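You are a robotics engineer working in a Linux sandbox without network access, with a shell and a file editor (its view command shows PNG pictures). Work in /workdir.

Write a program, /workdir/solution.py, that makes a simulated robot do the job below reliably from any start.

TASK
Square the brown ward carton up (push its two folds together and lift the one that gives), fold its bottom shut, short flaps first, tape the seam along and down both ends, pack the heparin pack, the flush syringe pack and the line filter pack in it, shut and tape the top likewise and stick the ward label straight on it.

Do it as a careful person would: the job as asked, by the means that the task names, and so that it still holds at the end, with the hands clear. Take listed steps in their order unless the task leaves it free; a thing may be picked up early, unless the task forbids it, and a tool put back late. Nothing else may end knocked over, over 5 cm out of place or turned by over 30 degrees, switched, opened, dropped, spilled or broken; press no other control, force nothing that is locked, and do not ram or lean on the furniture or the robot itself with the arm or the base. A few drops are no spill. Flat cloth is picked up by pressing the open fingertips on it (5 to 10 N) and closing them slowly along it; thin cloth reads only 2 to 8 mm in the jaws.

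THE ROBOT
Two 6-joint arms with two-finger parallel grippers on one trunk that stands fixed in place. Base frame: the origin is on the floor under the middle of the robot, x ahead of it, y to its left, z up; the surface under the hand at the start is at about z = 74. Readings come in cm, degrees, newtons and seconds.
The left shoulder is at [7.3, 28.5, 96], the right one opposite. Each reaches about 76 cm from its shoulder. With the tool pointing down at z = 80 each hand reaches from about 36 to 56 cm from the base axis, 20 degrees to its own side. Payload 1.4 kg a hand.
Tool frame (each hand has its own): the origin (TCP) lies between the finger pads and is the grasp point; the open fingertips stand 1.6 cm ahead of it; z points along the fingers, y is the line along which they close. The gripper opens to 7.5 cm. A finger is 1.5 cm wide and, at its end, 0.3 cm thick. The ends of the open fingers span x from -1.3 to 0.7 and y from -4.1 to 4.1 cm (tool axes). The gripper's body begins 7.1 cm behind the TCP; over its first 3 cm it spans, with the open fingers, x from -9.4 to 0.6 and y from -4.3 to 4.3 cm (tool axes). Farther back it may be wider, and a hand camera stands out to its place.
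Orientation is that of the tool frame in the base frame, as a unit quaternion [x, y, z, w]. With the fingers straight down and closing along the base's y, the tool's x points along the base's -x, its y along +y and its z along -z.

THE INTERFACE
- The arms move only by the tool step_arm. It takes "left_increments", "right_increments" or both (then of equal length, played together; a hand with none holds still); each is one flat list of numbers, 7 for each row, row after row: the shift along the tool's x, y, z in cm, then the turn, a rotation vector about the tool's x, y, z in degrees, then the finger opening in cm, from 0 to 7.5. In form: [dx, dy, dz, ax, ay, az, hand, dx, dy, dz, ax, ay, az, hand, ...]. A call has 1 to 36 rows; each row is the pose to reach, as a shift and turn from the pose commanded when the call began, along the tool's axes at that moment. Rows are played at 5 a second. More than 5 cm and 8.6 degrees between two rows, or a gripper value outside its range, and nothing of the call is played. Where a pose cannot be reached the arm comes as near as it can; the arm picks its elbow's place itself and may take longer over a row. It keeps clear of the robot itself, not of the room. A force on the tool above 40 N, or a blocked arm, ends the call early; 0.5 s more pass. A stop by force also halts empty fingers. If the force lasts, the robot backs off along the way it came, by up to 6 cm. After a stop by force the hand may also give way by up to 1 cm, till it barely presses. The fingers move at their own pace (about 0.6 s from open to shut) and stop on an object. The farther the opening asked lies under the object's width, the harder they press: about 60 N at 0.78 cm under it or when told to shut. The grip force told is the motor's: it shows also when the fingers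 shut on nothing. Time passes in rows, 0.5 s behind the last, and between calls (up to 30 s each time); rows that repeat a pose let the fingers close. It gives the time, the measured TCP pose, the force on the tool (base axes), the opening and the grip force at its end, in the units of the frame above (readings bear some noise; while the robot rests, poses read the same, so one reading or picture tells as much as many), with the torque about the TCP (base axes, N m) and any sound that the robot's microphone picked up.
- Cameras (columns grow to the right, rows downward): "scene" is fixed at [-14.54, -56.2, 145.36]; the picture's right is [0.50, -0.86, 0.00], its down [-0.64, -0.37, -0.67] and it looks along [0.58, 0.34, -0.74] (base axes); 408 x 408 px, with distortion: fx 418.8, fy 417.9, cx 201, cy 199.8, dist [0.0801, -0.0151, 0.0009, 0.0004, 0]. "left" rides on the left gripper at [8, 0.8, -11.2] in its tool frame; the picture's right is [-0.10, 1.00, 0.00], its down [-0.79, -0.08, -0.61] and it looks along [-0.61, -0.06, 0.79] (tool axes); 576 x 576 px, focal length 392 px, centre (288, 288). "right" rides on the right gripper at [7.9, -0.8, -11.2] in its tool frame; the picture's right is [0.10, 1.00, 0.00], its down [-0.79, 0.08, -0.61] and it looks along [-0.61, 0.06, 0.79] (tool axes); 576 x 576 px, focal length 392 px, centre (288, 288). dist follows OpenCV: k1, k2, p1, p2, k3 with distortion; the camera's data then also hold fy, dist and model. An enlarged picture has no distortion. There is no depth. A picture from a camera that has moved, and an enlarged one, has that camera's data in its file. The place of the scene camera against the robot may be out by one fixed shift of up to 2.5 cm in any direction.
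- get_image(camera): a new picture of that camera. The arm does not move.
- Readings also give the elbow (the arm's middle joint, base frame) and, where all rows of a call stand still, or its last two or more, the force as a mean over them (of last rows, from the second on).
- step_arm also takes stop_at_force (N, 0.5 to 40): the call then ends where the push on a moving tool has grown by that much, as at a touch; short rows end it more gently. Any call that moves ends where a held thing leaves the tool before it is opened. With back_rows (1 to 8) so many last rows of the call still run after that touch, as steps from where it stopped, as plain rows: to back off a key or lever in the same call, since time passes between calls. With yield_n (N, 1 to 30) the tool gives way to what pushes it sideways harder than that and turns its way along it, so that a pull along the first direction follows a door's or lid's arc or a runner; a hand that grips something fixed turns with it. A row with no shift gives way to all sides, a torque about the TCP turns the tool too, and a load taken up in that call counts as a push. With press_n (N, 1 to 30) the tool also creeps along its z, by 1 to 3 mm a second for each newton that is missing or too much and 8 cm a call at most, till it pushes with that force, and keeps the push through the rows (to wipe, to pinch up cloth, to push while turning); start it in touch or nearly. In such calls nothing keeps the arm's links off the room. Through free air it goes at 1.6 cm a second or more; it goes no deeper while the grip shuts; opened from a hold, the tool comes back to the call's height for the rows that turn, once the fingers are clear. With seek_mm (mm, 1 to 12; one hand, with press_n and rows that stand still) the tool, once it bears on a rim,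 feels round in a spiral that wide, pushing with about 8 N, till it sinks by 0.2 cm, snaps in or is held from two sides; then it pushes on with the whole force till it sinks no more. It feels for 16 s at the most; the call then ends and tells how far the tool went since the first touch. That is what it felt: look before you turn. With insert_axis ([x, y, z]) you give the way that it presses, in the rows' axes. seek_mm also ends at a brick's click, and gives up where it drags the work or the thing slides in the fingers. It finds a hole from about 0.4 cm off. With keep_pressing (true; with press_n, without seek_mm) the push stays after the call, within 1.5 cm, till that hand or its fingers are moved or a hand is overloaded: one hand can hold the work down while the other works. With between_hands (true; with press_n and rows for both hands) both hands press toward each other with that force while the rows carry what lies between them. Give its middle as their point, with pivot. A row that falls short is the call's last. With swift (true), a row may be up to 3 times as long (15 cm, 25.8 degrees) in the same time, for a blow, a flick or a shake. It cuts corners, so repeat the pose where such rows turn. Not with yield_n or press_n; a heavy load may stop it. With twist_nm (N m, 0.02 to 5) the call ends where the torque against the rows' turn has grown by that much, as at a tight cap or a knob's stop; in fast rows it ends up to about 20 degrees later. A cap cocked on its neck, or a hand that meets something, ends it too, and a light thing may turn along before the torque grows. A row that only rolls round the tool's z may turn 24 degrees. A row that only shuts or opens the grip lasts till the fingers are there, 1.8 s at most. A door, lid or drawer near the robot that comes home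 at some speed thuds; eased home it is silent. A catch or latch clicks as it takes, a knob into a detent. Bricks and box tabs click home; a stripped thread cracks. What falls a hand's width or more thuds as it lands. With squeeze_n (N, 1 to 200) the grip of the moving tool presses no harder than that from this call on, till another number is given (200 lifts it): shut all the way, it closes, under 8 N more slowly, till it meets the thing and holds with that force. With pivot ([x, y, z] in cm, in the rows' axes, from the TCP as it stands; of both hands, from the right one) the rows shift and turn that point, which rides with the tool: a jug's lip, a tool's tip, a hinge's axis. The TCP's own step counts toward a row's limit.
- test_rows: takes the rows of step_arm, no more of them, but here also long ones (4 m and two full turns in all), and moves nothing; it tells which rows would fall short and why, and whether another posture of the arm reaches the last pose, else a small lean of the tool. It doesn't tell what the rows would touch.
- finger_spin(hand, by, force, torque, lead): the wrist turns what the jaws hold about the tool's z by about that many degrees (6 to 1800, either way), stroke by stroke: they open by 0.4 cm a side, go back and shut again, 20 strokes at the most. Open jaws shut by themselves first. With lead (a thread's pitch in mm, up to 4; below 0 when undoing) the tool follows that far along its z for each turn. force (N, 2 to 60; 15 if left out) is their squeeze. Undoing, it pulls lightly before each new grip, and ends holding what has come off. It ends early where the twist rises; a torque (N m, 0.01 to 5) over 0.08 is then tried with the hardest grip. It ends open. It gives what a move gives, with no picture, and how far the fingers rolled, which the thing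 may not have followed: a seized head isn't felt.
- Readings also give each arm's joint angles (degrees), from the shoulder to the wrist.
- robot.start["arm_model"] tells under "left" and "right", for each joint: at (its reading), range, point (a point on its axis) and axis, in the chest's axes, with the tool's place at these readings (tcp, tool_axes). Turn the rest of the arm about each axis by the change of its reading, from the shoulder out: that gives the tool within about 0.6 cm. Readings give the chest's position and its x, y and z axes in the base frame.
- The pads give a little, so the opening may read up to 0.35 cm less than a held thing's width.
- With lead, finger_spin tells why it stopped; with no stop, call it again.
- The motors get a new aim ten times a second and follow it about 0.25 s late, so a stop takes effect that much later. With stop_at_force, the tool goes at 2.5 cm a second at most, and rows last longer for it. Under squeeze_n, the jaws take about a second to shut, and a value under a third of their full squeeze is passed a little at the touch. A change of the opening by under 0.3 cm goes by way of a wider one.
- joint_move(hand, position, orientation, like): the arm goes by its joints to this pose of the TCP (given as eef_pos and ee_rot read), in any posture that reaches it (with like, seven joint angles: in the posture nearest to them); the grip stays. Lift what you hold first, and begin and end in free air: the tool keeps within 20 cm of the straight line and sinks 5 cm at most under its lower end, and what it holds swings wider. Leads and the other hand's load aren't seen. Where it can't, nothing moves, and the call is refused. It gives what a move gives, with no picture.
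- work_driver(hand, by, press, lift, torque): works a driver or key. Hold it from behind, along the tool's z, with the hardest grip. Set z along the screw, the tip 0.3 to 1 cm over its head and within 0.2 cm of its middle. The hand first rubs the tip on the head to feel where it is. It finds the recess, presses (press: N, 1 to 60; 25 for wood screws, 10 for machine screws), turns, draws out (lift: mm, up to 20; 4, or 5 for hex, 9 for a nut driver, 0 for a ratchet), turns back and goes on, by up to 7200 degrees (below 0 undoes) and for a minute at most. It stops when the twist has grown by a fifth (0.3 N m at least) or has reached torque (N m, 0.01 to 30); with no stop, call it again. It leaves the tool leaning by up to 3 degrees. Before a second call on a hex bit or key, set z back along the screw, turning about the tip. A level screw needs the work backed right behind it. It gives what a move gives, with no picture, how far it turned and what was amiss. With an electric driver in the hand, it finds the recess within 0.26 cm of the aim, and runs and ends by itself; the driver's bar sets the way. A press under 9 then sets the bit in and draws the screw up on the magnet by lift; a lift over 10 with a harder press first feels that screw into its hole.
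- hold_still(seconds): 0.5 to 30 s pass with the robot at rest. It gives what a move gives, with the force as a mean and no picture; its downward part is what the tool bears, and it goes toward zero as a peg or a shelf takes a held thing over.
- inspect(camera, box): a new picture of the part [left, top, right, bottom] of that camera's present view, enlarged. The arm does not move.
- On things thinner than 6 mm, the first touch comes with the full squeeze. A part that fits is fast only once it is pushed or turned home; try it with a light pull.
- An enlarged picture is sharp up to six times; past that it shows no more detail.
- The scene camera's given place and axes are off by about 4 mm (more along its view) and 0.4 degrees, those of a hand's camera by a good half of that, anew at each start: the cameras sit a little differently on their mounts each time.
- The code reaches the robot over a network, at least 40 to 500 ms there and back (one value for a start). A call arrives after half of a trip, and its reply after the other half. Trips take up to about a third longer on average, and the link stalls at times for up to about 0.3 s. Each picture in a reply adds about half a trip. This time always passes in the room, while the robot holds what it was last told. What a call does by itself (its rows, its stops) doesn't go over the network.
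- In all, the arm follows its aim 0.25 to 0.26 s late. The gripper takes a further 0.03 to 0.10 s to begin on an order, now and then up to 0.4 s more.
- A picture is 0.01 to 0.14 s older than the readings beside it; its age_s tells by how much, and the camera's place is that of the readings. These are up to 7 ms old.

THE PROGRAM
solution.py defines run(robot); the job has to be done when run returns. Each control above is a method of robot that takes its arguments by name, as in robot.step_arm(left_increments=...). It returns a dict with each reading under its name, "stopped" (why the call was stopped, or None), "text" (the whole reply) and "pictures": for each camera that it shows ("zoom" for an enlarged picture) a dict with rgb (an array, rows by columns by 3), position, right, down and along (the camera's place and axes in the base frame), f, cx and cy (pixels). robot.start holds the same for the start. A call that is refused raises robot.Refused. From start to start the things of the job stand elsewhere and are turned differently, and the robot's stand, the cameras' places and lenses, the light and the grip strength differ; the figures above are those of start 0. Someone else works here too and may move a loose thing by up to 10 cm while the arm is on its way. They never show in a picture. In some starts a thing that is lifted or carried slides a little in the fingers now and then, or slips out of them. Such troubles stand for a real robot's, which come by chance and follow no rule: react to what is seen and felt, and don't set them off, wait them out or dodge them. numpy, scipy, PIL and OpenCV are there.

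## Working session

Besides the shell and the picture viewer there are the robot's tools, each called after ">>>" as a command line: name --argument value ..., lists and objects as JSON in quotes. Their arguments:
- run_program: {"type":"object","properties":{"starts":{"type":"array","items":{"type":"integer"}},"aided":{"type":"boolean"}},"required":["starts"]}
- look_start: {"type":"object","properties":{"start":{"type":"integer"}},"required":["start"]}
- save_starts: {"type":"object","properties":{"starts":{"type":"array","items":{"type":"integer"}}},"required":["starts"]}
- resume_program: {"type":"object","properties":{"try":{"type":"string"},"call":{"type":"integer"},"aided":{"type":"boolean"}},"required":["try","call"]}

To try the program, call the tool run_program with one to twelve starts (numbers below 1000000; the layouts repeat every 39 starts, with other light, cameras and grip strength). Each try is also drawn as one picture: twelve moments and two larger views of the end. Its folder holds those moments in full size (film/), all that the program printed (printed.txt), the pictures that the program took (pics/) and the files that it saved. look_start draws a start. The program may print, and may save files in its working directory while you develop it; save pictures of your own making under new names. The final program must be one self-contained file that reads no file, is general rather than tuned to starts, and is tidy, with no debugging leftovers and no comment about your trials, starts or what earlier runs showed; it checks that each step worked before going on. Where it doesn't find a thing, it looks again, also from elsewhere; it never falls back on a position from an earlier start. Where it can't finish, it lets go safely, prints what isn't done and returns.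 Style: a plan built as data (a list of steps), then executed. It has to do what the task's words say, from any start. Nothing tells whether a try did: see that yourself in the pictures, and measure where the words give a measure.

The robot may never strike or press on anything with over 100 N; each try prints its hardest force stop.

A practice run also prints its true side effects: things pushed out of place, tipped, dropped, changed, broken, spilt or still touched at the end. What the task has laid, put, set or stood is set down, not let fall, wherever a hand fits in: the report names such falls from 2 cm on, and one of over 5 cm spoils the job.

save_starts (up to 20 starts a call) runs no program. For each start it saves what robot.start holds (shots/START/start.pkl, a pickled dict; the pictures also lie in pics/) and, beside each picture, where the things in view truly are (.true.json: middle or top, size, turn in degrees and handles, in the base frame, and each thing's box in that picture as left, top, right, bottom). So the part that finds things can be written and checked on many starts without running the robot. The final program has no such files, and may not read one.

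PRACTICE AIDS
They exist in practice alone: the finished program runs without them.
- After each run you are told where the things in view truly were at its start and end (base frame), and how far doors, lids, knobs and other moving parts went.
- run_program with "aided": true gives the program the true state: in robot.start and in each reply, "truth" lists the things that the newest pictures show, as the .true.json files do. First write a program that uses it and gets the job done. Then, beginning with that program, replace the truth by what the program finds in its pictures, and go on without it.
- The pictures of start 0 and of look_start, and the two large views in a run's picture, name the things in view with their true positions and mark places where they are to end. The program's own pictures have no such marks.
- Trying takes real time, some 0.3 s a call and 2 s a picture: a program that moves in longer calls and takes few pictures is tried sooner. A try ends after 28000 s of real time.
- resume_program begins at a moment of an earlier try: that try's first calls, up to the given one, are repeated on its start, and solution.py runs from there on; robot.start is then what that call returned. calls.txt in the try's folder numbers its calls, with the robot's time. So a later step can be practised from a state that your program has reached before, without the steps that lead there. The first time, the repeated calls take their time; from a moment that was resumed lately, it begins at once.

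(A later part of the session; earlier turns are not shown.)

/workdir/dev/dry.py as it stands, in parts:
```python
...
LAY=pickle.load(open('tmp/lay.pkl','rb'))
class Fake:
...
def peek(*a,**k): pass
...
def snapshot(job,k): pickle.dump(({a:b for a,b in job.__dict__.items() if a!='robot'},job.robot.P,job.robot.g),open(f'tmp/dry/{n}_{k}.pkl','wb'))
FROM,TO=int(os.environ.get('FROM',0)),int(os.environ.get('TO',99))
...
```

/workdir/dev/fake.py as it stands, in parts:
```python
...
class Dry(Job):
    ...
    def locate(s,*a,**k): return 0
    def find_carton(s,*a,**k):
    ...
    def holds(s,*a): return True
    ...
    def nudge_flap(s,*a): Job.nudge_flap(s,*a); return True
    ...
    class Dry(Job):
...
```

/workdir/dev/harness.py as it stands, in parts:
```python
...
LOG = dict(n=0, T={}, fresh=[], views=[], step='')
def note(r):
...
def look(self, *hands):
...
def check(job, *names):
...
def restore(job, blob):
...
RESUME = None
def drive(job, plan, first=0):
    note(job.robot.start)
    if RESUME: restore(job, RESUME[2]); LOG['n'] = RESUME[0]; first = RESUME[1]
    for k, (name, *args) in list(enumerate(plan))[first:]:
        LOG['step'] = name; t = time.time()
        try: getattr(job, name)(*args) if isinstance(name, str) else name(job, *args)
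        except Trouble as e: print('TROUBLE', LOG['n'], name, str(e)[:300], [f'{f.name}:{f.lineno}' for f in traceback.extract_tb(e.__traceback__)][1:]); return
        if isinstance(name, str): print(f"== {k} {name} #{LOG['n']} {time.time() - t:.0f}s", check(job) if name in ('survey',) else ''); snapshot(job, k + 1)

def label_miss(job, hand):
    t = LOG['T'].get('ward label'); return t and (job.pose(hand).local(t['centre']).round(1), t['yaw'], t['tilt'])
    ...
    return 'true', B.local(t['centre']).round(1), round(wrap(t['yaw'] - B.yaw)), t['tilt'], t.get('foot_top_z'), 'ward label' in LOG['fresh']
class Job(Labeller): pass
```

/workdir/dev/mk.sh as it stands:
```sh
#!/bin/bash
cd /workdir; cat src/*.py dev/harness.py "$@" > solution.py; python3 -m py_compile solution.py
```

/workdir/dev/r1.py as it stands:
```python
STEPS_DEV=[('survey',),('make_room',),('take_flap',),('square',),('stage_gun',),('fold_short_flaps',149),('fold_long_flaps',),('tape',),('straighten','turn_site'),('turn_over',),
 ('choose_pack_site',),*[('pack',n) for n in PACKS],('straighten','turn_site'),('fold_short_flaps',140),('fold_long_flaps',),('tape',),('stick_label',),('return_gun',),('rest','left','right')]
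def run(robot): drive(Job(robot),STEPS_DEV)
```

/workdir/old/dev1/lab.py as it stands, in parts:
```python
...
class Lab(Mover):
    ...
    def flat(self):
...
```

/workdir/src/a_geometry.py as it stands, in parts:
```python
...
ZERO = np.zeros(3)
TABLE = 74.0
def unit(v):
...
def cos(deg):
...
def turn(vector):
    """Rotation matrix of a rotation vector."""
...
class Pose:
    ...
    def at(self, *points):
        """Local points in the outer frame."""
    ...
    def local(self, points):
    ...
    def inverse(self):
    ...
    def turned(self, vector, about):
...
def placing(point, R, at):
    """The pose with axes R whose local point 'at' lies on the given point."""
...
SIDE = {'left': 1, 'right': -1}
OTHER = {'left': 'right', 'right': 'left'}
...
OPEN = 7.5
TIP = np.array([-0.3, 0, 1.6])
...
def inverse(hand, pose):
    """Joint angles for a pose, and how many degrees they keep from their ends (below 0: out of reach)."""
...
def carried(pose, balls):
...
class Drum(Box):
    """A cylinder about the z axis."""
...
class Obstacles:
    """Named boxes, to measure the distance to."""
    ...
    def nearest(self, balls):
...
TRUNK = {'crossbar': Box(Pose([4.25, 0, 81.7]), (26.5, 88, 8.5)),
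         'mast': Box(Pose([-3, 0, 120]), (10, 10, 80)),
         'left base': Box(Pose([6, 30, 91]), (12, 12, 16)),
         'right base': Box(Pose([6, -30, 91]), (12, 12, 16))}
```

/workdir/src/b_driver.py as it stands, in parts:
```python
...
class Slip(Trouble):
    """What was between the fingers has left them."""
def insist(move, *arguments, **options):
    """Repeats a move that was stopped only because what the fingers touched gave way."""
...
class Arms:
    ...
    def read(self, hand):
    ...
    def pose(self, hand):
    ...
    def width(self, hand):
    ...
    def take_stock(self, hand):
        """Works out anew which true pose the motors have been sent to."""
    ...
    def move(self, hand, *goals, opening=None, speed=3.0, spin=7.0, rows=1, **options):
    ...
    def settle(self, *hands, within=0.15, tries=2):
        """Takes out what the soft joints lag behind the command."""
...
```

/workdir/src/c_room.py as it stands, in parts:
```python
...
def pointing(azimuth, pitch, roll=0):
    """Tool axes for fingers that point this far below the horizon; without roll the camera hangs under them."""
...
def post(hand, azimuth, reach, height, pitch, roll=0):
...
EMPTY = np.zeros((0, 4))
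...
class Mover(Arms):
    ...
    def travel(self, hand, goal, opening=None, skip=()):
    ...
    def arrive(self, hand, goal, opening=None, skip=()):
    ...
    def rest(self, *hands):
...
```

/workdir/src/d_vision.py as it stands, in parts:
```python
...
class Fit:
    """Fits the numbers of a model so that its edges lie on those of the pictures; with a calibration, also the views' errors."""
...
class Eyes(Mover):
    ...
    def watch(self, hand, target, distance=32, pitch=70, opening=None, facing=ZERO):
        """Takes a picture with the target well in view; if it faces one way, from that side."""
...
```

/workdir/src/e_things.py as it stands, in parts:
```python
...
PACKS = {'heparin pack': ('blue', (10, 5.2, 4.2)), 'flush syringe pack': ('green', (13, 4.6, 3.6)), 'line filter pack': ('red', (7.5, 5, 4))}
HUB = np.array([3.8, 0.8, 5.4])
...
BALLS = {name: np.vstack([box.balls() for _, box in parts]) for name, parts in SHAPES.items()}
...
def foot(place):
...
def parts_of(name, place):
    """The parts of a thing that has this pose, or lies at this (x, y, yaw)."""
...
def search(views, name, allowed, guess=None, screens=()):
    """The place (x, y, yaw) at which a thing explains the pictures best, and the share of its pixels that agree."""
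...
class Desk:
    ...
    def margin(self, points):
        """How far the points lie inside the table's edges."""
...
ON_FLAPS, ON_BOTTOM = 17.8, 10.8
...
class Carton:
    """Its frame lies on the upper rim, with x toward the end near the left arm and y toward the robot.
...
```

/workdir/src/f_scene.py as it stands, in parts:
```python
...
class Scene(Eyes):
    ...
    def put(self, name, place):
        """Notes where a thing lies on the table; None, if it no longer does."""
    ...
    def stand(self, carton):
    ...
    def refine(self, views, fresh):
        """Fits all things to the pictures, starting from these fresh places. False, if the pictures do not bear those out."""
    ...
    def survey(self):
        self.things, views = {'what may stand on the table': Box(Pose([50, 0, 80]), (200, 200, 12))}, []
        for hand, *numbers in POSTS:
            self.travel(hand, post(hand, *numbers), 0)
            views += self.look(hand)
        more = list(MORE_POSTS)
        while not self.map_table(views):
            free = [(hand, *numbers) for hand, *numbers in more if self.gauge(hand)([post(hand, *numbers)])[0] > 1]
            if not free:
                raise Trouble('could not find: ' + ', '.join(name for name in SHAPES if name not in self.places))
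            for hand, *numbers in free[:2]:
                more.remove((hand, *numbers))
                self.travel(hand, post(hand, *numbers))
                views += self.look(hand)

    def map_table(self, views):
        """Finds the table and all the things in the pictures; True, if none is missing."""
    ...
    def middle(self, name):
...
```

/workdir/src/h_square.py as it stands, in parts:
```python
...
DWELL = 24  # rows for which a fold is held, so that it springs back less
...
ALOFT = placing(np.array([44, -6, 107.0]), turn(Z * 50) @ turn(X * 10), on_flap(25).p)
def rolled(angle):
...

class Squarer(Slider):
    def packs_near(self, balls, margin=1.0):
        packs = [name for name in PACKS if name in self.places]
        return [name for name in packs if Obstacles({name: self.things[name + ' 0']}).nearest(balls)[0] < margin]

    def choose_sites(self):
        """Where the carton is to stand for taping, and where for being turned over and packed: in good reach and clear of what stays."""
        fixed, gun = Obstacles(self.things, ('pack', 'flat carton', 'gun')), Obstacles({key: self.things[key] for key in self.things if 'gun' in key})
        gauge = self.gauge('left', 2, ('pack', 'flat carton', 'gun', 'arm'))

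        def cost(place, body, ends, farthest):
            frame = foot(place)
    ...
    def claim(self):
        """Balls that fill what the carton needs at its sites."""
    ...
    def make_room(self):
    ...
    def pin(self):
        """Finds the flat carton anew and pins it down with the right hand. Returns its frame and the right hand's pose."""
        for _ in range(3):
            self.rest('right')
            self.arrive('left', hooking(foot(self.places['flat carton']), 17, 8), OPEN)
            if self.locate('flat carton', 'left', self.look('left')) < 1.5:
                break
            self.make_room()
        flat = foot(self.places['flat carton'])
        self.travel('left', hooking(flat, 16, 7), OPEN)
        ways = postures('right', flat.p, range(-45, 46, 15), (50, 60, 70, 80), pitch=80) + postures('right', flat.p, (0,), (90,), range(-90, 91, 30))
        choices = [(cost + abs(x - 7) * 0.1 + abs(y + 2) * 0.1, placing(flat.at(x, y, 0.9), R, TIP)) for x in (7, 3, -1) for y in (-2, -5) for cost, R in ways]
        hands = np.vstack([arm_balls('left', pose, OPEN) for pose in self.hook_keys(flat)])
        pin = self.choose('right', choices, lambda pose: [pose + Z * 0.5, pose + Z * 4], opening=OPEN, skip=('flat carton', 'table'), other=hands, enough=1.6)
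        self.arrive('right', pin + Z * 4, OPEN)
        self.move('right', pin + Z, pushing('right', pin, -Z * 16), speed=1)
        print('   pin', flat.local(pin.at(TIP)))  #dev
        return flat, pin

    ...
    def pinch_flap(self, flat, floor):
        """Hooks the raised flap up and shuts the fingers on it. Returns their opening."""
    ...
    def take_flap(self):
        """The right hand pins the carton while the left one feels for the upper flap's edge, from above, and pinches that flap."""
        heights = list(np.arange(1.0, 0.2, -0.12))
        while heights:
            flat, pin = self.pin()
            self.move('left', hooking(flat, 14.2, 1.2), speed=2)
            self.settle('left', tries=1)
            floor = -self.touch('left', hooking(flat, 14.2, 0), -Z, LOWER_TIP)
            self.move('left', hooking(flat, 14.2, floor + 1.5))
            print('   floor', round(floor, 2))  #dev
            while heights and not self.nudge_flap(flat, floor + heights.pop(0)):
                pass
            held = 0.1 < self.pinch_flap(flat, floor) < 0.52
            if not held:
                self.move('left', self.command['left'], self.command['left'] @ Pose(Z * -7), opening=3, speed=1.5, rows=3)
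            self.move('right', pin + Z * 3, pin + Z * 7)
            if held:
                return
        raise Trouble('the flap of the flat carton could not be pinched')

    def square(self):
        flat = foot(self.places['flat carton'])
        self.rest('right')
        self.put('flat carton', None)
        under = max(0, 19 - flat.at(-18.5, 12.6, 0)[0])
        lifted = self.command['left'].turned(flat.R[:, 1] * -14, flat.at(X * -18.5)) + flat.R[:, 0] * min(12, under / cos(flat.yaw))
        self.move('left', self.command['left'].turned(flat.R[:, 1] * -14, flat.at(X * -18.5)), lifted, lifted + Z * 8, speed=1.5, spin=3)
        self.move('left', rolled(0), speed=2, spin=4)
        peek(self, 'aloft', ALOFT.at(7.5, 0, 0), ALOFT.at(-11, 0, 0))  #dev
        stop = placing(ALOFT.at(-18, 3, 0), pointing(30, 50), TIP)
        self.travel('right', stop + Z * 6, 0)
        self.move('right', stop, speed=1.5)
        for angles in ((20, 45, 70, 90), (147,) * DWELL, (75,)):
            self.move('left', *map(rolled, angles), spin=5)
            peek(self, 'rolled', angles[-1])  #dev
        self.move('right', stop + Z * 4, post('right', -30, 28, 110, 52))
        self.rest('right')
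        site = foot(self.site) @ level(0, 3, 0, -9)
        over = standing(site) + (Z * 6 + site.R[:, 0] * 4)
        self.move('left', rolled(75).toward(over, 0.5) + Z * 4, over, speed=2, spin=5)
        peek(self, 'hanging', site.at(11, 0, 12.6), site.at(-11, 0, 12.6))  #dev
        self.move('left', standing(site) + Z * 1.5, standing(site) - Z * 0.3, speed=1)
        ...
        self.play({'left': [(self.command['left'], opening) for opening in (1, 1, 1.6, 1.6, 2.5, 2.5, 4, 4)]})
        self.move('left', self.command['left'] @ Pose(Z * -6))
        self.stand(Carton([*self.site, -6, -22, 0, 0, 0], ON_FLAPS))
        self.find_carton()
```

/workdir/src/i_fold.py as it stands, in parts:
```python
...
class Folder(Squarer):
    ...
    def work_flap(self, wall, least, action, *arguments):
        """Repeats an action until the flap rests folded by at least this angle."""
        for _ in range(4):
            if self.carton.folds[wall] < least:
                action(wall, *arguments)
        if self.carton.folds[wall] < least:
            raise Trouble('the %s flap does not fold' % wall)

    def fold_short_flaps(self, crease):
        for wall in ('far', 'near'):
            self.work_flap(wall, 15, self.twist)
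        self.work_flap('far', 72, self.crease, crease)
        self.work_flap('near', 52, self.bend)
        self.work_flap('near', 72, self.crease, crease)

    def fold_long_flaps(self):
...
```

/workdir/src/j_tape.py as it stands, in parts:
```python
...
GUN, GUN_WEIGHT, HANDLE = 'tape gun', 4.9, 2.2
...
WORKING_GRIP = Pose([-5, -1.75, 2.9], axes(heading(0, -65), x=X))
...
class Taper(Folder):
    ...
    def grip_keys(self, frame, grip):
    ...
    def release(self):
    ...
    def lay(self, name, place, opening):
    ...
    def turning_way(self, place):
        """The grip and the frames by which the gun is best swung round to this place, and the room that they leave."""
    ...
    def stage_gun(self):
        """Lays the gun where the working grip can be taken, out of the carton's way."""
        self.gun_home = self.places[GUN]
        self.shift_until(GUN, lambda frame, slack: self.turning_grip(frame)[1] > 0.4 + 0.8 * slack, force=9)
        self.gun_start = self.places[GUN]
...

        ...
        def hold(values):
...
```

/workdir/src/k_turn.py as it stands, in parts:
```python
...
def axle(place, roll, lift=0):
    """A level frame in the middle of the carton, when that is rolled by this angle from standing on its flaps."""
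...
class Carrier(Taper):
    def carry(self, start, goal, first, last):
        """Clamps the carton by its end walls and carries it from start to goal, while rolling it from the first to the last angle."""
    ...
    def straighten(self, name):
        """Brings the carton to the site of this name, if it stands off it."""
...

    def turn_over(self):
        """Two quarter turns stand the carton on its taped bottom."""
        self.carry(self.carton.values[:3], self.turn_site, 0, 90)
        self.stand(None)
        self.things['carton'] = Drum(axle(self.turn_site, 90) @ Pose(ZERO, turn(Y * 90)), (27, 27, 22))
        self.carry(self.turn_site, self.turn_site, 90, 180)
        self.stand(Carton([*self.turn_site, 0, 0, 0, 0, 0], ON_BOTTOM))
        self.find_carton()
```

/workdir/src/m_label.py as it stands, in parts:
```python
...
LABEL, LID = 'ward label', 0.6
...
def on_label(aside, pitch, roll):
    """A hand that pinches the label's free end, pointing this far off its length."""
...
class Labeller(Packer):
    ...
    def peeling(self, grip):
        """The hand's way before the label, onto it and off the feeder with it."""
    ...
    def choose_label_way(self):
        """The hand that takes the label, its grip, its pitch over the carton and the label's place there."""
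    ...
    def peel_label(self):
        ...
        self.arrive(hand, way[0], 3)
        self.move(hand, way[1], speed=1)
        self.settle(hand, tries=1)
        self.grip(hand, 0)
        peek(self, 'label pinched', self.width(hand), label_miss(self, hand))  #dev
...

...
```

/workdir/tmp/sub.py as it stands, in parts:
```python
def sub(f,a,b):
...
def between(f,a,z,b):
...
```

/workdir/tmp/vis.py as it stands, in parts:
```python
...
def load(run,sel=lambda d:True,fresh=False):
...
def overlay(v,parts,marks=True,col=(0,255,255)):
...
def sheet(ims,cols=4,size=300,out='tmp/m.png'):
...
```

```bash
cd /workdir; cat tmp/vis.py; cat tmp/env.py; ls runs/091_start22 runs/091_start22/pics | tail -30; cat dev/dry.py dev/fake.py
```

```text
exec(open('/workdir/tmp/env.py').read())
import glob,json
from PIL import Image
def load(run,sel=lambda d:True,fresh=False):
    D=pickle.load(open(run+'/views.pkl','rb')); fs=[f for f in sorted(glob.glob(run+'/pics/*.png')) if '/000_' not in f and ('left' in f or 'right' in f)][-len(D):]
    for d,f in zip(D,fs): d['file']=f
    D=[d for d in D if sel(d)]; V=[]; tables={}; cal=Calibration()
    for d in D:
        h=d['hand']; fs=[d['file']]
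        pic=dict(d['pic'],rgb=np.array(Image.open(fs[0]).convert('RGB')))
        if not fresh: cal=Calibration(); cal.offset,cal.doubt=d['cal']; tables=d['tables']
        v=View(pic,h,Pose(*d['read']),d['width'],d['other'],cal,tables); v.rec=d; v.T=d['T']; v.cal=cal; V.append(v)
    return V
COL=dict(table=(0,160,0),card=(200,140,60),white=(255,255,255),tape=(255,200,0),red=(255,0,0),green=(0,255,200),blue=(0,0,255))
def classes(v):
    im=np.zeros(v.rgb.shape)+90*(1-v.colour['dark'][...,None])
    for k,c in COL.items(): a=v.colour[k][...,None]; im=im*(1-a)+a*np.array(c)
    im[v.open<.5]=(120,0,120); return im.astype(np.uint8)
def overlay(v,parts,marks=True,col=(0,255,255)):
    im=v.rgb.copy()
    for c,b in parts:
        o=v.outline(b.corners())
        if o is not None: cv2.polylines(im,[np.int32(o*16)],True,col,1,cv2.LINE_AA,4)
    if marks:
        for m in edge_marks(v,parts,4): cv2.circle(im,(int(m[5]),int(m[6])),1,(255,0,0) if m[7]==0 else (0,0,255) if m[8] else (255,255,0),-1)
    return im
def sheet(ims,cols=4,size=300,out='tmp/m.png'):
    ims=[cv2.resize(i,(size,size),interpolation=cv2.INTER_AREA) for i in ims]; ims+=[ims[0]*0]*(-len(ims)%cols)
    Image.fromarray(np.vstack([np.hstack(ims[k:k+cols]) for k in range(0,len(ims),cols)])).save(out)

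def truthplace(T,name):
    if name=='flat carton':
        a=np.array(T['left wall']['centre']); k=np.array(T['back wall']['centre']); return np.array([*((a*15+k*22)/37)[:2],bearing(a-k)])
    t=T[{'tape gun':'red tape gun'}.get(name,name)]; return np.array([*t['centre'][:2],t['yaw']])
def miss(T,name,p):
    try: d=np.array(p)-truthplace(T,name)
    except KeyError: return None
    d[2]=wrap(d[2],360 if name in('tape gun','ward label') else 180); return d.round(1)
import sys,pickle,os
os.chdir('/workdir')
import glob as _g
exec(''.join(open(f).read() for f in sorted(_g.glob('src/*.py'))))
np.set_printoptions(precision=2, suppress=True, linewidth=190)
616_right.json
616_right.png
621_scene.json
621_scene.png
623_left.json
623_left.png
625_right.json
625_right.png
628_right.json
628_right.png
640_left.json
640_left.png
645_scene.json
645_scene.png
657_scene.json
657_scene.png
673_scene.json
673_scene.png
689_left.json
689_left.png
691_right.json
691_right.png
693_left.json
693_left.png
695_left.json
695_left.png
696_right.json
696_right.png
700_right.json
700_right.png
"""kinematic dry run with the truth in place of vision: python3 dev/dry.py [-v] START..."""
import sys,pickle,io,contextlib,os
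os.chdir('/workdir'); exec(open('solution.py').read())
LAY=pickle.load(open('tmp/lay.pkl','rb'))
class Fake:
    class Refused(Exception): pass
    def __init__(s,n):
        s.start=pickle.load(open(f'shots/{n}/start.pkl','rb')); s.n=0; s.msgs=[]
        s.P={h:forward(h,np.delete(s.start[h+'_joint angles'],2))[0] for h in SIDE}; s.g={h:7.5 for h in SIDE}
    def reply(s):
        r={'text':'t: 0','stopped':None,'pictures':{}}
        for h in SIDE: r.update({h+'_eef_pos':s.P[h].p,h+'_joint angles':np.insert(inverse(h,s.P[h])[0],2,0),h+'_gripper_width':max(s.g[h],getattr(s,'floor',0)*(h=='right')*(len(s.job.load[h])>0)),h+'_ft_force':np.zeros(3),h+'_ft_torque':np.zeros(3)})
        return r
    def step_arm(s,**k):
        s.n+=1; rows={h:np.reshape(k[h+'_increments'],(-1,7)) for h in SIDE if h+'_increments' in k}; P0=dict(s.P); worst={}
        W=Obstacles({**TRUNK,**s.job.things,'table':Box(Pose([40,0,69]),(200,200,8))},('flat','carton','what may')+('gun',)*(sys._getframe(4).f_code.co_name in('grip','move')))
        for i in range(len(next(iter(rows.values())))):
            for h,r in rows.items():
                P=P0[h]@Pose(r[i,:3],turn(r[i,3:6])); d,a=P.gap(s.P[h]); s.P[h]=P; s.g[h]=r[i,6]
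                c={'reach':inverse(h,P)[1]/5-.3,'row':min(5-d,8.6-a)}
                B=s.job.balls(h,P,r[i,6]); tip=np.linalg.norm(B[:,:3]-P.p,axis=1)<2+r[i,6]/2
                g,n=W.nearest(B[~tip]); c[n]=g
                c['arm']=between(B,arm_balls(OTHER[h],s.P[OTHER[h]],s.g[OTHER[h]]))-2
                for n,v in c.items():
                    if v<min(0,worst.get((h,n),0)): worst[h,n]=v
        if worst:
            st=[f for f in traceback.extract_stack() if f.name not in('call','play','move','step_arm','travel','arrive')][-1]
            s.msgs.append(f'{st.name}:{st.lineno} '+', '.join(f'{h[0]} {n} {v:.1f}' for (h,n),v in worst.items()))
        return s.reply()
    def other(s,**k): s.n+=1; return s.reply()
    get_image=inspect=hold_still=other
def peek(*a,**k): pass
truth=carton_miss=gun_miss=label_miss=label_on=peek
def snapshot(job,k): pickle.dump(({a:b for a,b in job.__dict__.items() if a!='robot'},job.robot.P,job.robot.g),open(f'tmp/dry/{n}_{k}.pkl','wb'))
FROM,TO=int(os.environ.get('FROM',0)),int(os.environ.get('TO',99))
exec(open('dev/fake.py').read())
verbose='-v' in sys.argv
for n in [int(a) for a in sys.argv[1:] if a!='-v'] or [n for n in LAY if FULL(LAY[n])]:
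    f=Fake(n); f.job=Dry(f); f.job.truth=LAY[n]; out=io.StringIO(); t=time.time(); LOG['n']=0
    if FROM:
        if not os.path.exists(f'tmp/dry/{n}_{FROM}.pkl'): print(n,'no state'); continue
        d,f.P,f.g=pickle.load(open(f'tmp/dry/{n}_{FROM}.pkl','rb')); f.job.__dict__.update(d)
    with contextlib.redirect_stdout(sys.stdout if verbose else out): drive(f.job,STEPS_DEV[:TO],FROM)
    L=out.getvalue().splitlines(); keep=[l.strip()[:150] for l in L if 'TROUBLE' in l or (os.environ.get('SHOW') and any(w in l for w in os.environ['SHOW'].split(',')))]
    print(n,getattr(f.job,'site',''),f.n,getattr(f,'tests',0),f'{time.time()-t:.0f}s',sum('slide' in l for l in L),'|'.join(keep),'|'.join(dict.fromkeys(f.msgs))[:400],flush=True)
def FULL(T): return all(k in T for k in ('left wall','back wall','red tape gun','carton leaflet'))
Fake.test_rows=lambda s,**k:(setattr(s,'tests',getattr(s,'tests',0)+1),{'text':''})[1]
class Dry(Job):
    def survey(s):
        T=s.truth; a=np.array(T['left wall']['centre']); k=np.array(T['back wall']['centre'])
        s.put('flat carton',[*((a*15+k*22)/37)[:2],bearing(a-k)])
        for n in list(SHAPES)[1:]: t=T[{'tape gun':'red tape gun'}.get(n,n)]; s.put(n,[*t['centre'][:2],t['yaw']])
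        D=s.desk=object.__new__(Desk); lf=T['carton leaflet']; D.yaw=-45 if lf['yaw']+90<-20 else 0; D.frame=level(0,0,TABLE,D.yaw)
        c=D.frame.local(s.middle('flat carton')); D.front,D.back,D.left=c[0]-20,c[0]+52,max(D.frame.local(s.middle(n))[1] for n in s.places)+11
        D.boxes={'left wall':Box(D.frame@Pose([0,D.left+21,50]),(400,40,100)),'back wall':Box(D.frame@Pose([D.back+21,0,50]),(40,400,100)),
                 'leaflet':Box(level(*lf['centre'][:2],TABLE,lf['yaw']+90)@Pose(X*-9.65,turn(Y*20))@Pose([8,0,10]),(16,43,37))}
        D.border=D.frame.local(carried(foot(s.places['tape gun']),BALLS['tape gun'])[:,:3])[:,1].min()-7
        s.things.update({**D.boxes,'other work':Box(D.frame@Pose([60,D.border-30,0]),(200,60,18))})
        s.rest('right','left')
    def look(s,*h): return [None]
    def locate(s,*a,**k): return 0
    def find_carton(s,*a,**k):
        for h in SIDE: s.watch(h,s.carton.frame.at(0,0,-1),44,55)
    def touch(s,hand,pose,way,at=TIP): s.move(hand,pose+way*.2); return 0
    def grip(s,hand,opening,squeeze=200):
        Job.grip(s,hand,opening,squeeze); f=traceback.extract_stack()[-2].name
        w=sys._getframe(1).f_locals.get('width')
        if f=='take' and not opening: s.robot.floor=w; s.reading['right_gripper_width']=w
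        elif hand=='right': s.robot.floor=0
        return {'pinch_flap':.25,'twist':.3,'take':sys._getframe(1).f_locals.get('width')}.get(f,opening)
    def check_gun(s): s.watch('left', s.carton.frame.at(0, 0, 7), 42, 35); return True
    def roll(s,way,drift):
        for x,z,t,*f in way: s.move('right',s.upright(x,z,t),speed=1,spin=5)
        return ['rip']
    def tape_lies(s):
        s.find_carton(); s.watch('left', s.carton.frame.at(9, 0, -2), 28, facing=s.carton.frame.R[:, 0]); return True
    def see_carton(s,*a,**k): return 0
    def lies_packed(s,*a,**k): return True
    def holds(s,*a): return True
    def see_label(s,hand,goal): s.watch(hand,goal.p,30,60); return goal
    def nudge_flap(s,*a): Job.nudge_flap(s,*a); return True
INK=dict(table=(112,135,118),card=(170,125,80),tape=(190,120,40),red=(185,55,50),white=(215,208,200),dark=(35,38,42),pack=(215,208,200),green=(40,140,90),blue=(50,90,180))
def render(f,hand):
    s=SIDE[hand]; C=f.P[hand]@Pose([8,.8*s,-11.2],axes(unit([-.61,-.06*s,.79]),x=unit([-.10*s,1,0])))
    v=object.__new__(View); v.eye=C; v.focal=392.; v.centre=np.array([288.,288]); W=f.world; D=W.desk
    im=np.zeros((576,576,3),np.uint8); im[:]=(60,45,35)
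    def draw(b,ink):
        o=v.outline(b.corners())
        if o is not None: cv2.fillConvexPoly(im,np.int32(np.clip(o,-2e4,2e4)*16),ink,cv2.LINE_AA,4)
    draw(Box(D.frame@Pose([(D.front+D.back)/2,D.left-80,-.05]),(D.back-D.front,160,.1)),INK['table'])
    for b in D.boxes.values(): draw(b,INK['white']) if b is not D.boxes['leaflet'] else draw(Box(b.pose@Pose([-8,0,4]),(.1,42,28)),INK['white'])
    J=f.job; places=J.places if J.desk and len(J.places)>=1 and 'other work' in J.things and LOG['step']!='survey' else W.places; parts=[]
    for n,p in places.items():
        parts+=[(q,0) for q in parts_of(n,p)]
        if n in PACKS: z=PACKS[n][1]; parts.append(((PACKS[n][0],Box(foot(p)@Pose([0,1.5,z[2]]),(z[0],1.5,.02))),-6))
    if J.carton: parts+=[(q,0) for q in J.carton.parts()]
    if len(J.load['right'])>60: parts+=[(q,-30) for q in parts_of(GUN,f.P['right']@J.hold.inverse())]
    parts+=[(('dark',b),0) for b in TRUNK.values()]
    for k,((c,b),bias) in enumerate(sorted(parts,key=lambda q:-np.linalg.norm(q[0][1].pose.p-C.p)-q[1]+3*q[0][1].pose.p[2]*(q[0][0]!='card'))): draw(b,tuple(int(x*(1-.06*(k%3))) for x in INK[c]))
    return dict(rgb=im,position=C.p,right=C.R[:,0],down=C.R[:,1],along=C.R[:,2],f=392.,cx=288.,cy=288.)
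if '-r' in sys.argv:
    sys.argv.remove('-r'); Truthful=Dry
    class Dry(Job):
        touch=Truthful.touch; grip=Truthful.grip; nudge_flap=Truthful.nudge_flap; holds=Truthful.holds; roll=Truthful.roll
    def get_image(f,camera):
        if not hasattr(f,'world'):
            f.world=Truthful(f); f.world.truth=f.job.truth; f.world.rest=lambda *a:0; f.world.survey()
        r=f.other(); r['pictures']={camera:render(f,camera)}; return r
    Fake.get_image=get_image
    _gi=get_image; SHOTS=[]
    def get_image(f,camera):
        r=_gi(f,camera); SHOTS.append(r['pictures'][camera]['rgb']); pickle.dump(SHOTS[-24:],open('tmp/shots.pkl','wb')); return r
    Fake.get_image=get_image
```

```bash
cd /workdir; cat > tmp/t1.py <<'E'
exec(open('/workdir/tmp/vis.py').read())
D=pickle.load(open('runs/091_start22/views.pkl','rb'))
for d in D[-4:]: print(d['n'],d['hand'],d['job'][0], d['T'].get('ward label'))
V=load('runs/091_start22',lambda d:d['n']>=D[-3]['n'])
sheet([overlay(v,parts_of('ward label',v.rec['job'][0]['ward label'])) for v in V],3,480)
E
python3 tmp/t1.py; tail -12 runs/091_start22/calls.txt | cut -c1-200
```

```text
635 left {'ward label': array([  79.41,  -14.29, -128.95]), 'tape gun': array([ 31.72, -49.52,   9.5 ])} {'name': 'ward label', 'centre': [79.2, -13.8, 81.5], 'size': [7.6, 11.4, 0.0], 'yaw': -128.0, 'tilt': 0, 'foot_top_z': [81.4, 81.6]}
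637 left {'ward label': array([  79.41,  -14.29, -128.95]), 'tape gun': array([ 31.72, -49.52,   9.5 ])} {'name': 'ward label', 'centre': [79.2, -13.8, 81.5], 'size': [7.6, 11.4, 0.0], 'yaw': -128.0, 'tilt': 0, 'foot_top_z': [81.4, 81.6]}
638 right {'ward label': array([  79.41,  -14.29, -128.95]), 'tape gun': array([ 31.72, -49.52,   9.5 ])} {'name': 'ward label', 'centre': [79.2, -13.8, 81.5], 'size': [7.6, 11.4, 0.0], 'yaw': -128.0, 'tilt': 0, 'foot_top_z': [81.4, 81.6]}
642 right {'ward label': array([  79.41,  -14.29, -128.95]), 'tape gun': array([ 31.72, -49.52,   9.5 ])} {'name': 'ward label', 'centre': [79.2, -13.8, 81.5], 'size': [7.6, 11.4, 0.0], 'yaw': -128.0, 'tilt': 0, 'foot_top_z': [81.4, 81.6]}
631 1374.3 s get_image
632 1380.5 s step_arm
633 1380.8 s get_image
634 1383.5 s step_arm
635 1383.8 s get_image
636 1386.3 s step_arm
637 1386.6 s get_image
638 1387.1 s get_image
639 1390.7 s step_arm
640 1396.1 s step_arm
641 1397.1 s step_arm
642 1397.4 s get_image
```

View /workdir/tmp/m.png

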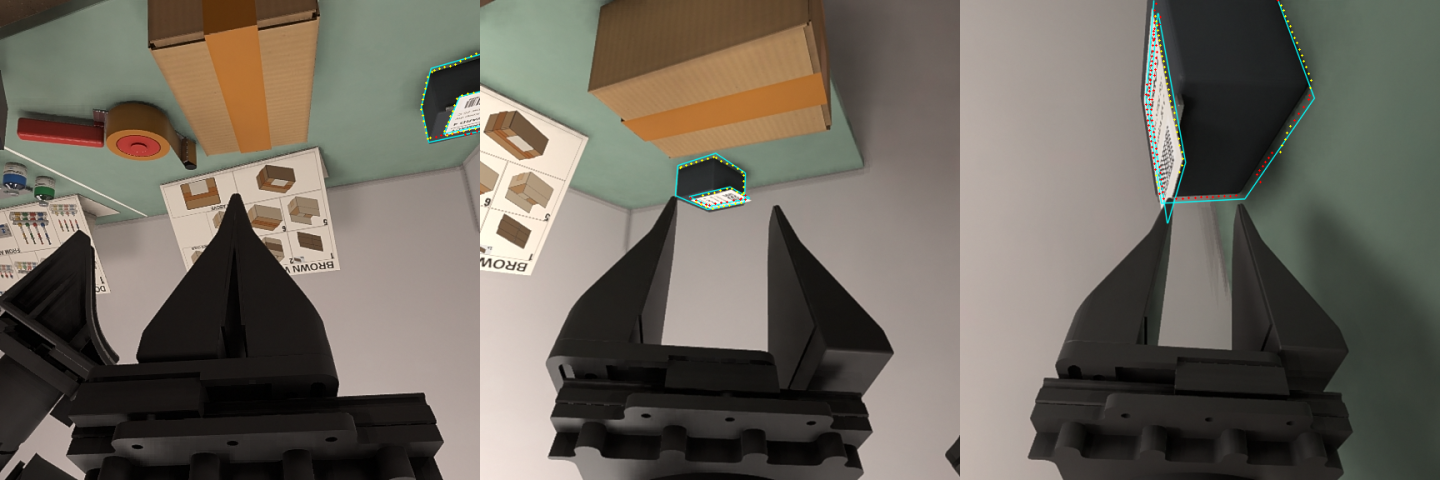

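```bash
cd /workdir; cat > tmp/t1.py <<'E'
exec(open('/workdir/tmp/vis.py').read())
D=pickle.load(open('runs/091_start22/views.pkl','rb'))
V=load('runs/091_start22',lambda d:d['n']>=D[-1]['n'])
v=V[0]; g=v.rec['job'][0]['ward label']
print(search(V,'ward label',lambda p:True,g))
f=Fit(V,lambda p:parts_of('ward label',p),g,(3,3,10),v.cal); print(f.values,f.doubt,f.count,f.match,v.error)
E
python3 tmp/t1.py
```

```text
(array([ 80.21, -14.79, 227.  ]), np.float32(0.9301559))
[  78.86  -14.85 -127.48] [0.44 0.5  1.77] 83 0.6194029850746269 [-0.11  0.38  0.1  -0.07 -0.01 -0.39]
```

```bash
cd /workdir; cat > src/n_plan.py <<'E'


# ---------------------------------------------------------------- the job

PLAN = [('find the things', 'survey'),
        ('square the carton up', 'square_up'),
        ('lay the tape gun ready', 'stage_gun'),
        ("fold the bottom's short flaps", 'fold_short_flaps', 149),
        ("fold the bottom's long flaps", 'fold_long_flaps'),
        ('tape the bottom', 'tape'),
        ('turn the carton over', 'turn_over'),
        *[('pack the ' + name, 'pack', name) for name in PACKS],
        ("fold the top's short flaps", 'fold_short_flaps', 140),
        ("fold the top's long flaps", 'fold_long_flaps'),
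        ('tape the top', 'tape'),
        ('stick the label on', 'stick_label'),
        ('put the tape gun back', 'return_gun'),
        ('clear the hands', 'rest', 'left', 'right')]


class Job(Labeller):
    def back_off(self, hand):
        """Lets go of a flap, and takes a hand out of a tight spot by the freest way."""
        self.sent[hand], self.lag[hand] = self.read(hand), Pose()
        self.take_stock(hand)
        here = self.command[hand]
        if self.opening[hand] == 0 and 0.1 < self.width(hand) < 0.9:
            if not self.carton and here.p[2] > TABLE + 20:
                self.move(hand, here + Z * (TABLE + 19 - here.p[2]), speed=1.5)
            insist(self.grip, hand, 2.5)
            insist(self.move, hand, self.command[hand] @ Pose(Z * -6), speed=1.5)
        for _ in range(5):
            here, gauge = self.command[hand], self.gauge(hand)
            if gauge([here])[0] > 1.2:
                return
            ways = [unit(Z * up - here.R[:, 2] * back) * 4 for up, back in ((1, 0), (1, 1), (0, 1))]
            insist(self.move, hand, here + max(ways, key=lambda way: gauge([here + way / 2])[0] + gauge([here + way])[0]), speed=1.2)

    def free_hands(self):
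        """Lays back what is held, or notes where it fell, and brings both hands to rest."""
        self.load['left'] = EMPTY
        if self.held and not self.holds():
            self.put(self.held, (*(self.pose('right') @ self.hold.inverse()).p[:2], self.lying[2]))
            self.dropped, self.held = self.held, None
        if not self.held:
            self.release()
        for hand in SIDE:
            self.back_off(hand)
        self.rest('left')
        if self.held:
            self.lay(self.held, self.lying, OPEN)
        self.rest('right')

    def attempt(self, words, step, *arguments):
        """Does one step of the plan; after trouble it frees the hands, looks again and tries anew. True, if it worked."""
        for again in (False, True, True):
            try:
                if again and self.carton:
                    self.find_carton(loose=12)
                getattr(self, step)(*arguments)
                return True
            except Exception as trouble:
                print('Trouble while trying to %s: %s' % (words, trouble))
                where(trouble)  #dev
            for _ in range(2):
                with suppress(Trouble, self.robot.Refused):
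                    self.free_hands()
                    break
        return False


def run(robot):
    job = Job(robot)
    first = begin(job)  #dev
    for k, step in enumerate(PLAN):
        if not first <= k < LAST: continue  #dev
        LOG['step'] = step[1]; t = time.time()  #dev
        if not job.attempt(*step):
            print('Not done: ' + '; '.join(words for words, *_ in PLAN[k:]))
            return
        ended(job, k, t)  #dev
    print('The carton is packed, taped and labelled.')
E
cat > tmp/e1.py <<'E'
from sub import *
f='dev/harness.py'
between(f,"def drive(job","def label_miss",'''LAST = 99
def begin(job):
    note(job.robot.start)
    if RESUME and job.robot.start.get('t', 0) > 5: restore(job, RESUME[2]); LOG['n'] = RESUME[0]; return RESUME[1]
    return 0
def where(e): print('TROUBLE', LOG['n'], type(e).__name__, [f'{f.name}:{f.lineno}' for f in traceback.extract_tb(e.__traceback__)][1:])
def ended(job, k, t): print(f"== {k} {PLAN[k][1]} #{LOG['n']} {time.time() - t:.0f}s cpu {time.process_time():.0f}", check(job) if k == 0 else ''); snapshot(job, k + 1)

''')
sub(f,"class Job(Labeller): pass\n","")
f='src/h_square.py'
sub(f,"class Squarer(Slider):\n","class Squarer(Slider):\n    flap_raised = False\n\n")
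sub(f,'''            while heights and not self.nudge_flap(flat, floor + heights.pop(0)):
                pass
            held = 0.1 < self.pinch_flap(flat, floor) < 0.52
''','''            while heights and not self.flap_raised:
                self.flap_raised = self.nudge_flap(flat, floor + heights.pop(0))
            self.flap_raised = held = 0.1 < self.pinch_flap(flat, floor) < 0.52
''')
between(f,"    def square(self):","        self.move('right', stop + Z * 4",'''    def swing_flap(self, *goals, **options):
        self.move('left', *goals, **options)
        if self.width('left') < 0.1:
            raise Slip('the carton has slipped from the fingers')

    def open_out(self, flat):
        """Lifts the carton by that flap and turns its wall up, while the right hand holds the opposite fold back."""
        under = max(0, 19 - flat.at(-18.5, 12.6, 0)[0])
        tipped = self.command['left'].turned(flat.R[:, 1] * -14, flat.at(X * -18.5))
        lifted = tipped + flat.R[:, 0] * min(12, under / cos(flat.yaw))
        self.swing_flap(tipped, lifted, lifted + Z * 8, speed=1.5, spin=3)
        self.swing_flap(rolled(0), speed=2, spin=4)
        peek(self, 'aloft', ALOFT.at(7.5, 0, 0), ALOFT.at(-11, 0, 0))  #dev
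        stop = placing(ALOFT.at(-18, 3, 0), pointing(30, 50), TIP)
        self.travel('right', stop + Z * 6, 0)
        self.move('right', stop, speed=1.5)
        for angles in ((20, 45, 70, 90), (147,) * DWELL, (75,)):
            self.swing_flap(*map(rolled, angles), spin=5)
            peek(self, 'rolled', angles[-1])  #dev
''')
sub(f,'''        self.rest('right')
        site = foot(self.site) @''','''        self.rest('right')

    def set_down(self):
        site = foot(self.site) @''')
sub(f,"self.move('left', rolled(75).toward","self.swing_flap(rolled(75).toward")
sub(f,'''        self.move('left', self.command['left'] @ Pose(Z * -6))
        self.stand(Carton([*self.site, -6, -22, 0, 0, 0], ON_FLAPS))
        self.find_carton()
''','''        self.stand(Carton([*self.site, -6, -22, 0, 0, 0], ON_FLAPS))
        self.move('left', self.command['left'] @ Pose(Z * -6))
        self.find_carton()

    def square_up(self):
        if self.carton:
            return
        if self.flap_raised:
            self.locate('flat carton', 'right')
        self.make_room()
        self.take_flap()
        self.rest('right')
        place = self.places['flat carton']
        self.put('flat carton', None)
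        try:
            self.open_out(foot(place))
            self.set_down()
        finally:
            if not self.carton:
                self.put('flat carton', place)
''')
f='src/k_turn.py'
between(f,"    def turn_over(self):",None,'''    def turn_over(self):
        """Two quarter turns stand the carton on its taped bottom."""
        if self.carton and self.carton.height == ON_FLAPS:
            self.straighten('turn_site')
            self.carry(self.carton.values[:3], self.turn_site, 0, 90)
            self.stand(None)
            self.things['carton'] = Drum(axle(self.turn_site, 90) @ Pose(ZERO, turn(Y * 90)), (27, 27, 22))
        if not self.carton:
            self.carry(self.turn_site, self.turn_site, 90, 180)
            self.stand(Carton([*self.turn_site, 0, 0, 0, 0, 0], ON_BOTTOM))
            self.find_carton()
''')
f='src/i_fold.py'
sub(f,'''    def fold_short_flaps(self, crease):
''','''    def fold_short_flaps(self, crease):
        self.straighten('turn_site' if self.carton.height == ON_BOTTOM else None)
''')
sub(f,"        self.straighten('turn_site' if self.carton.height == ON_BOTTOM else None)\n","")
f='src/n_plan.py'
sub(f,'''        ("fold the top's short''','''        ('set the carton out for folding', 'straighten', 'turn_site'),
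        ("fold the top's short''')
sub(f,'''        *[('pack the''','''        ('find a place for packing', 'choose_pack_site'),
        *[('pack the''')
f='src/j_tape.py'
sub(f,"        self.gun_home = self.places[GUN]\n","")
f='src/f_scene.py'
sub(f,'''                self.travel(hand, post(hand, *numbers))
                views += self.look(hand)
''','''                self.travel(hand, post(hand, *numbers))
                views += self.look(hand)
        self.gun_home = self.places['tape gun']
''')
f='src/m_label.py'
between(f,"        for _ in range(4):\n            hand, grip, pitch, spot","        self.move(hand, way[1], speed=1)\n        self.settle(hand, tries=1)\n        self.grip(hand, 0)",'''        for _ in range(4):
            hand, grip, pitch, spot = self.choose_label_way()
            self.rest(OTHER[hand])
            if self.locate(LABEL, hand) > 2.5:
                continue
            self.arrive(hand, self.peeling(on_label(*grip))[0], 3)
            seen = self.places[LABEL]
            if self.refine(self.look(hand), {LABEL: seen}) and np.hypot(*(self.places[LABEL] - seen)[:2]) < 2:
                break
        way = self.peeling(on_label(*grip))
        print('   label at', self.places[LABEL], check(self, LABEL))  #dev
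        self.arrive(hand, way[0], 3)
''')
f='dev/dry.py'
sub(f,"    with contextlib.redirect_stdout(sys.stdout if verbose else out): drive(f.job,STEPS_DEV[:TO],FROM)\n",'''    with contextlib.redirect_stdout(sys.stdout if verbose else out):
        for k,(w,name,*a) in list(enumerate(PLAN))[FROM:TO]:
            LOG['step']=name
            try: getattr(f.job,name)(*a)
            except Trouble as e: print('TROUBLE',k,name,e,[f'{q.name}:{q.lineno}' for q in traceback.extract_tb(e.__traceback__)][2:]); break
            snapshot(f.job,k+1)
''')
sub(f,"[:150]","[:220]")
f='dev/fake.py'
sub(f,"        s.rest('right','left')\n","        s.rest('right','left'); s.gun_home=s.places[GUN]\n")
sub(f,"    def locate(s,*a,**k): return 0\n","    def locate(s,name,hand,views=()):\n        if not views: s.watch(hand,s.middle(name),34)\n        return 0\n    def refine(s,*a): return True\n    def swing_flap(s,*g,**o): s.move('left',*g,**o)\n")
sub(f,"touch=Truthful.touch;","touch=Truthful.touch; swing_flap=Truthful.swing_flap;")
E
PYTHONPATH=tmp python3 tmp/e1.py; echo > dev/r1.py; dev/mk.sh dev/r1.py
export OMP_NUM_THREADS=1 OPENBLAS_NUM_THREADS=1
(python3 dev/dry.py 2 4 7 8 11 13 18 23 24 > tmp/d1.txt 2>&1 &) ; python3 dev/dry.py 26 27 28 29 30 33 34 35 36 > tmp/d2.txt 2>&1; sleep 20; cat tmp/d1.txt tmp/d2.txt | cut -c1-520
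```

```text
2 [ 41. -24. 124.] 438 16 37s 2  run_gun:1926 l arm -0.5|run_gun:1933 r arm -1.1|take:1754 r reach -0.1|take:1754 r reach -0.2|roll:32 r arm -0.0|roll:32 r arm -0.1|run_gun:1933 r arm -1.3|hold_down:1702 l arm -0.0|grip:414 r arm -0.5|insist:275 r arm -0.0
4 [ 38. -18. 124.] 452 27 37s 4  take:1754 r crossbar -1.7|turn_gun:1800 r crossbar -1.7|run_gun:1926 l arm -0.4|run_gun:1933 r arm -0.0|roll:32 r arm -0.3|roll:32 r arm -0.2|roll:32 r arm -0.1|run_gun:1933 r arm -1.5|lay:1772 r crossbar -2.0|grip:414 r crossbar -1.0
7 [ 41. -24. 124.] 432 17 33s 4  run_gun:1926 l arm -0.6|run_gun:1933 r arm -1.1|roll:32 r arm -0.0|run_gun:1933 r arm -1.3|hold_down:1702 l arm -0.0|grip:414 r arm -0.4|insist:275 r arm -0.0
8 [ 39.5 -22.5 124. ] 450 26 42s 4  swing_flap:20 l reach -0.1|take:1754 r crossbar -1.7|turn_gun:1800 r crossbar -1.2|run_gun:1926 l arm -0.6|run_gun:1933 r arm -1.1|roll:32 r arm -0.0|run_gun:1933 r arm -1.3|grip:414 r arm -0.3|wipe_label:2266 r reach -0.1|turn_gun:1800 r crossbar -1.7|lay:1772 r crossbar -1.7|grip:414 r crossbar -1.0
11 [ 41. -24. 124.] 449 14 39s 4  take:1754 r crossbar -1.7|turn_gun:1800 r crossbar -1.7|run_gun:1926 l arm -0.5|run_gun:1933 r arm -1.0|roll:32 r arm -0.0|run_gun:1933 r arm -1.2|hold_down:1702 l arm -0.0|grip:414 r arm -0.4|lay:1772 r crossbar -2.0|grip:414 r crossbar -1.0
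13 [ 38.  -16.5 124. ] 52 0 25s 3 TROUBLE 2 stage_gun there is no place to lay the tape gun ready [] 
18 [ 41. -24. 124.] 419 12 37s 2  run_gun:1926 l arm -0.5|run_gun:1933 r arm -1.1|roll:32 r arm -0.0|roll:32 r arm -0.1|run_gun:1933 r arm -1.3
23 [ 41. -24. 124.] 437 20 39s 2  run_gun:1926 l arm -0.5|run_gun:1933 r arm -1.0|take:1754 r reach -0.3|pack:2148 r reach -0.1|run_gun:1933 r arm -1.2|grip:414 r arm -0.4
24 [ 41. -24. 124.] 439 18 37s 2  run_gun:1926 l arm -0.5|run_gun:1933 r arm -1.1|run_gun:1933 r arm -1.2|hold_down:1702 l arm -0.9|grip:414 r arm -1.3|insist:275 r arm -1.1
26 [ 41. -24. 124.] 439 17 37s 2  run_gun:1926 l arm -0.6|run_gun:1933 r arm -1.1|roll:32 r arm -0.0|roll:32 r arm -0.1|run_gun:1933 r arm -1.3|grip:414 r arm -0.2
27 [ 41. -24. 124.] 426 14 34s 0  run_gun:1926 l arm -0.5|run_gun:1933 r arm -1.1|take:1754 r reach -0.1|roll:32 r arm -0.0|roll:32 r arm -0.1|run_gun:1933 r arm -1.3|hold_down:1702 l arm -0.0|grip:414 r arm -0.5|insist:275 r arm -0.0
28 [ 39.5 -24.  124. ] 444 16 37s 3  run_gun:1926 l arm -0.6|run_gun:1933 r arm -0.9|run_gun:1933 r arm -1.0|hold_down:1702 l arm -1.1|grip:414 r arm -1.6|insist:275 r arm -1.4
29 [ 41. -24. 124.] 432 18 38s 4  run_gun:1926 l arm -0.5|run_gun:1933 r arm -1.1|roll:32 r arm -0.0|roll:32 r arm -0.1|run_gun:1933 r arm -1.3|hold_down:1702 l arm -1.3|grip:414 r arm -1.8|insist:275 r arm -3.6|let_go:1706 l arm -3.3
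30 [ 39.5 -18.  124. ] 445 17 43s 3  take:1754 r crossbar -1.7|turn_gun:1800 r crossbar -1.0|twist:1583 r arm -0.0|grip:414 r arm -0.0|twist:1590 r arm -0.1|run_gun:1926 l arm -0.4|take:1754 r reach -0.3|pack:2148 r reach -0.2|take:1754 r reach -0.0|roll:32 r arm -0.5|roll:32 r arm -0.4|roll:32 r arm -0.3|roll:32 r arm -0.1|run_gun:1933 r arm -1.7|turn_gun:1800 r crossbar -1.7|lay:1772 r crossbar -2.0|grip:414 r crossbar -1.0
33 [ 39.5 -21.  124. ] 187 6 17s 1 TROUBLE 6 turn_over no room for the left hand (heparin pack 0) ['carry:2005', 'choose:536'] run_gun:1926 l arm -0.5|roll:32 r arm -0.3|roll:32 r arm -0.1|roll:32 r arm -0.4
34 [ 41. -24. 124.] 438 19 38s 2  run_gun:1926 l arm -0.5|run_gun:1933 r arm -1.1|roll:32 r arm -0.0|run_gun:1933 r arm -1.3
35 [ 39.5 -22.5 124. ] 453 14 40s 4  run_gun:1926 l arm -0.6|run_gun:1933 r arm -1.1|take:1754 r reach -0.4|pack:2148 r reach -0.2|run_gun:1933 r arm -1.2
36 [ 41. -24. 124.] 425 18 36s 3  run_gun:1926 l arm -0.5|run_gun:1933 r arm -1.1|roll:32 r arm -0.0|run_gun:1933 r arm -1.3
```

```bash
cd /workdir; export OMP_NUM_THREADS=1 OPENBLAS_NUM_THREADS=1; cat > tmp/t2.py <<'E'
import sys; sys.argv=['x']
src=open('/workdir/dev/dry.py').read().split("verbose=")[0]; exec(src)
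def state(n_,k):
    global n; n=n_
    f=Fake(n); f.job=Dry(f); f.job.truth=LAY[n]; d,f.P,f.g=pickle.load(open(f'tmp/dry/{n}_{k}.pkl','rb')); f.job.__dict__.update(d); return f.job
E
cat > tmp/t3.py <<'E'
exec(open('/workdir/tmp/t2.py').read())
j=state(33,6); print(j.site,j.turn_site,j.carton.values,j.places); print(foot(j.turn_site).local(j.middle('heparin pack')))
j=state(13,2); print(j.site,j.turn_site,j.places,j.desk.border)
try: j.stage_gun()
except Trouble: pass
print(j.gun_start)
fixed, gauge = Obstacles(j.things, (GUN,)), j.gauge('right', 4.5, (GUN, 'table', 'arm')); zone=j.claim(); R=[]
for shift in product(range(-14, 21, 2), range(-14, 21, 2), range(-10, 141, 10)):
    frame = foot(j.gun_start + shift); room = gauge(j.grip_keys(frame, WORKING_GRIP), 0.5)[0]
    if room>.5:
        balls = carried(frame, BALLS[GUN]); r=(room, fixed.nearest(balls)[0], between(balls, zone) + 1, j.desk.margin(frame.at(HUB)) - 4,Obstacles(TRUNK).nearest(balls + [0, 0, 4, 0])[0], 2)
        if min(r)>.3: R.append((np.hypot(*shift[:2]) * 0.05 + abs(shift[2]) * 0.005 - min(r), shift,r))
R.sort(); print(len(R))
for c,s,r in R[:400:16]: print(round(c,2),s,np.array(r),round(j.turning_way(j.gun_start+s)[0],1))
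E
python3 tmp/t3.py
```

```text
[ 39.5 -21.  124. ] [ 41. -21.  96.] [ 39.5 -21.  124.   -6.   90.   90.   90.   90. ] {'ward label': array([  70. ,   -7.4, -148. ]), 'heparin pack': array([42.9, -0.4, 66. ]), 'flush syringe pack': array([  59.4,   -0.2, -137. ]), 'line filter pack': array([ 56.4, -17.4, 149. ]), 'tape gun': array([ 18.6, -53.4, -15. ])}
[20.29 -4.04  3.5 ]
[ 38.  -16.5 124. ] [ 39.5 -18.   96. ] {'tape gun': array([ 18.3, -40.9, -43. ]), 'ward label': array([  72.4,   -0.4, -145. ]), 'heparin pack': array([ 49.1,  13.8, -67. ]), 'flush syringe pack': array([58.2,  2.9, 62. ]), 'line filter pack': array([ 65.8, -14.4,  91. ])} -27.48373951157107
   slide tape gun right [ 18.3 -40.9] [ 22.8 -49.9] 0 room 1.8
[ 22.8 -49.9 -43. ]
36
-0.73 (10, 8, 100) [ 1.88  3.81  1.87 24.48 11.53  2.  ] -0.6
0.15 (8, 6, 90) [ 0.8   1.88  2.15 23.84 10.06  2.  ] -0.3
0.66 (8, 10, 100) [ 2.78  2.15  0.48 27.31  9.53  2.  ] -0.3
```

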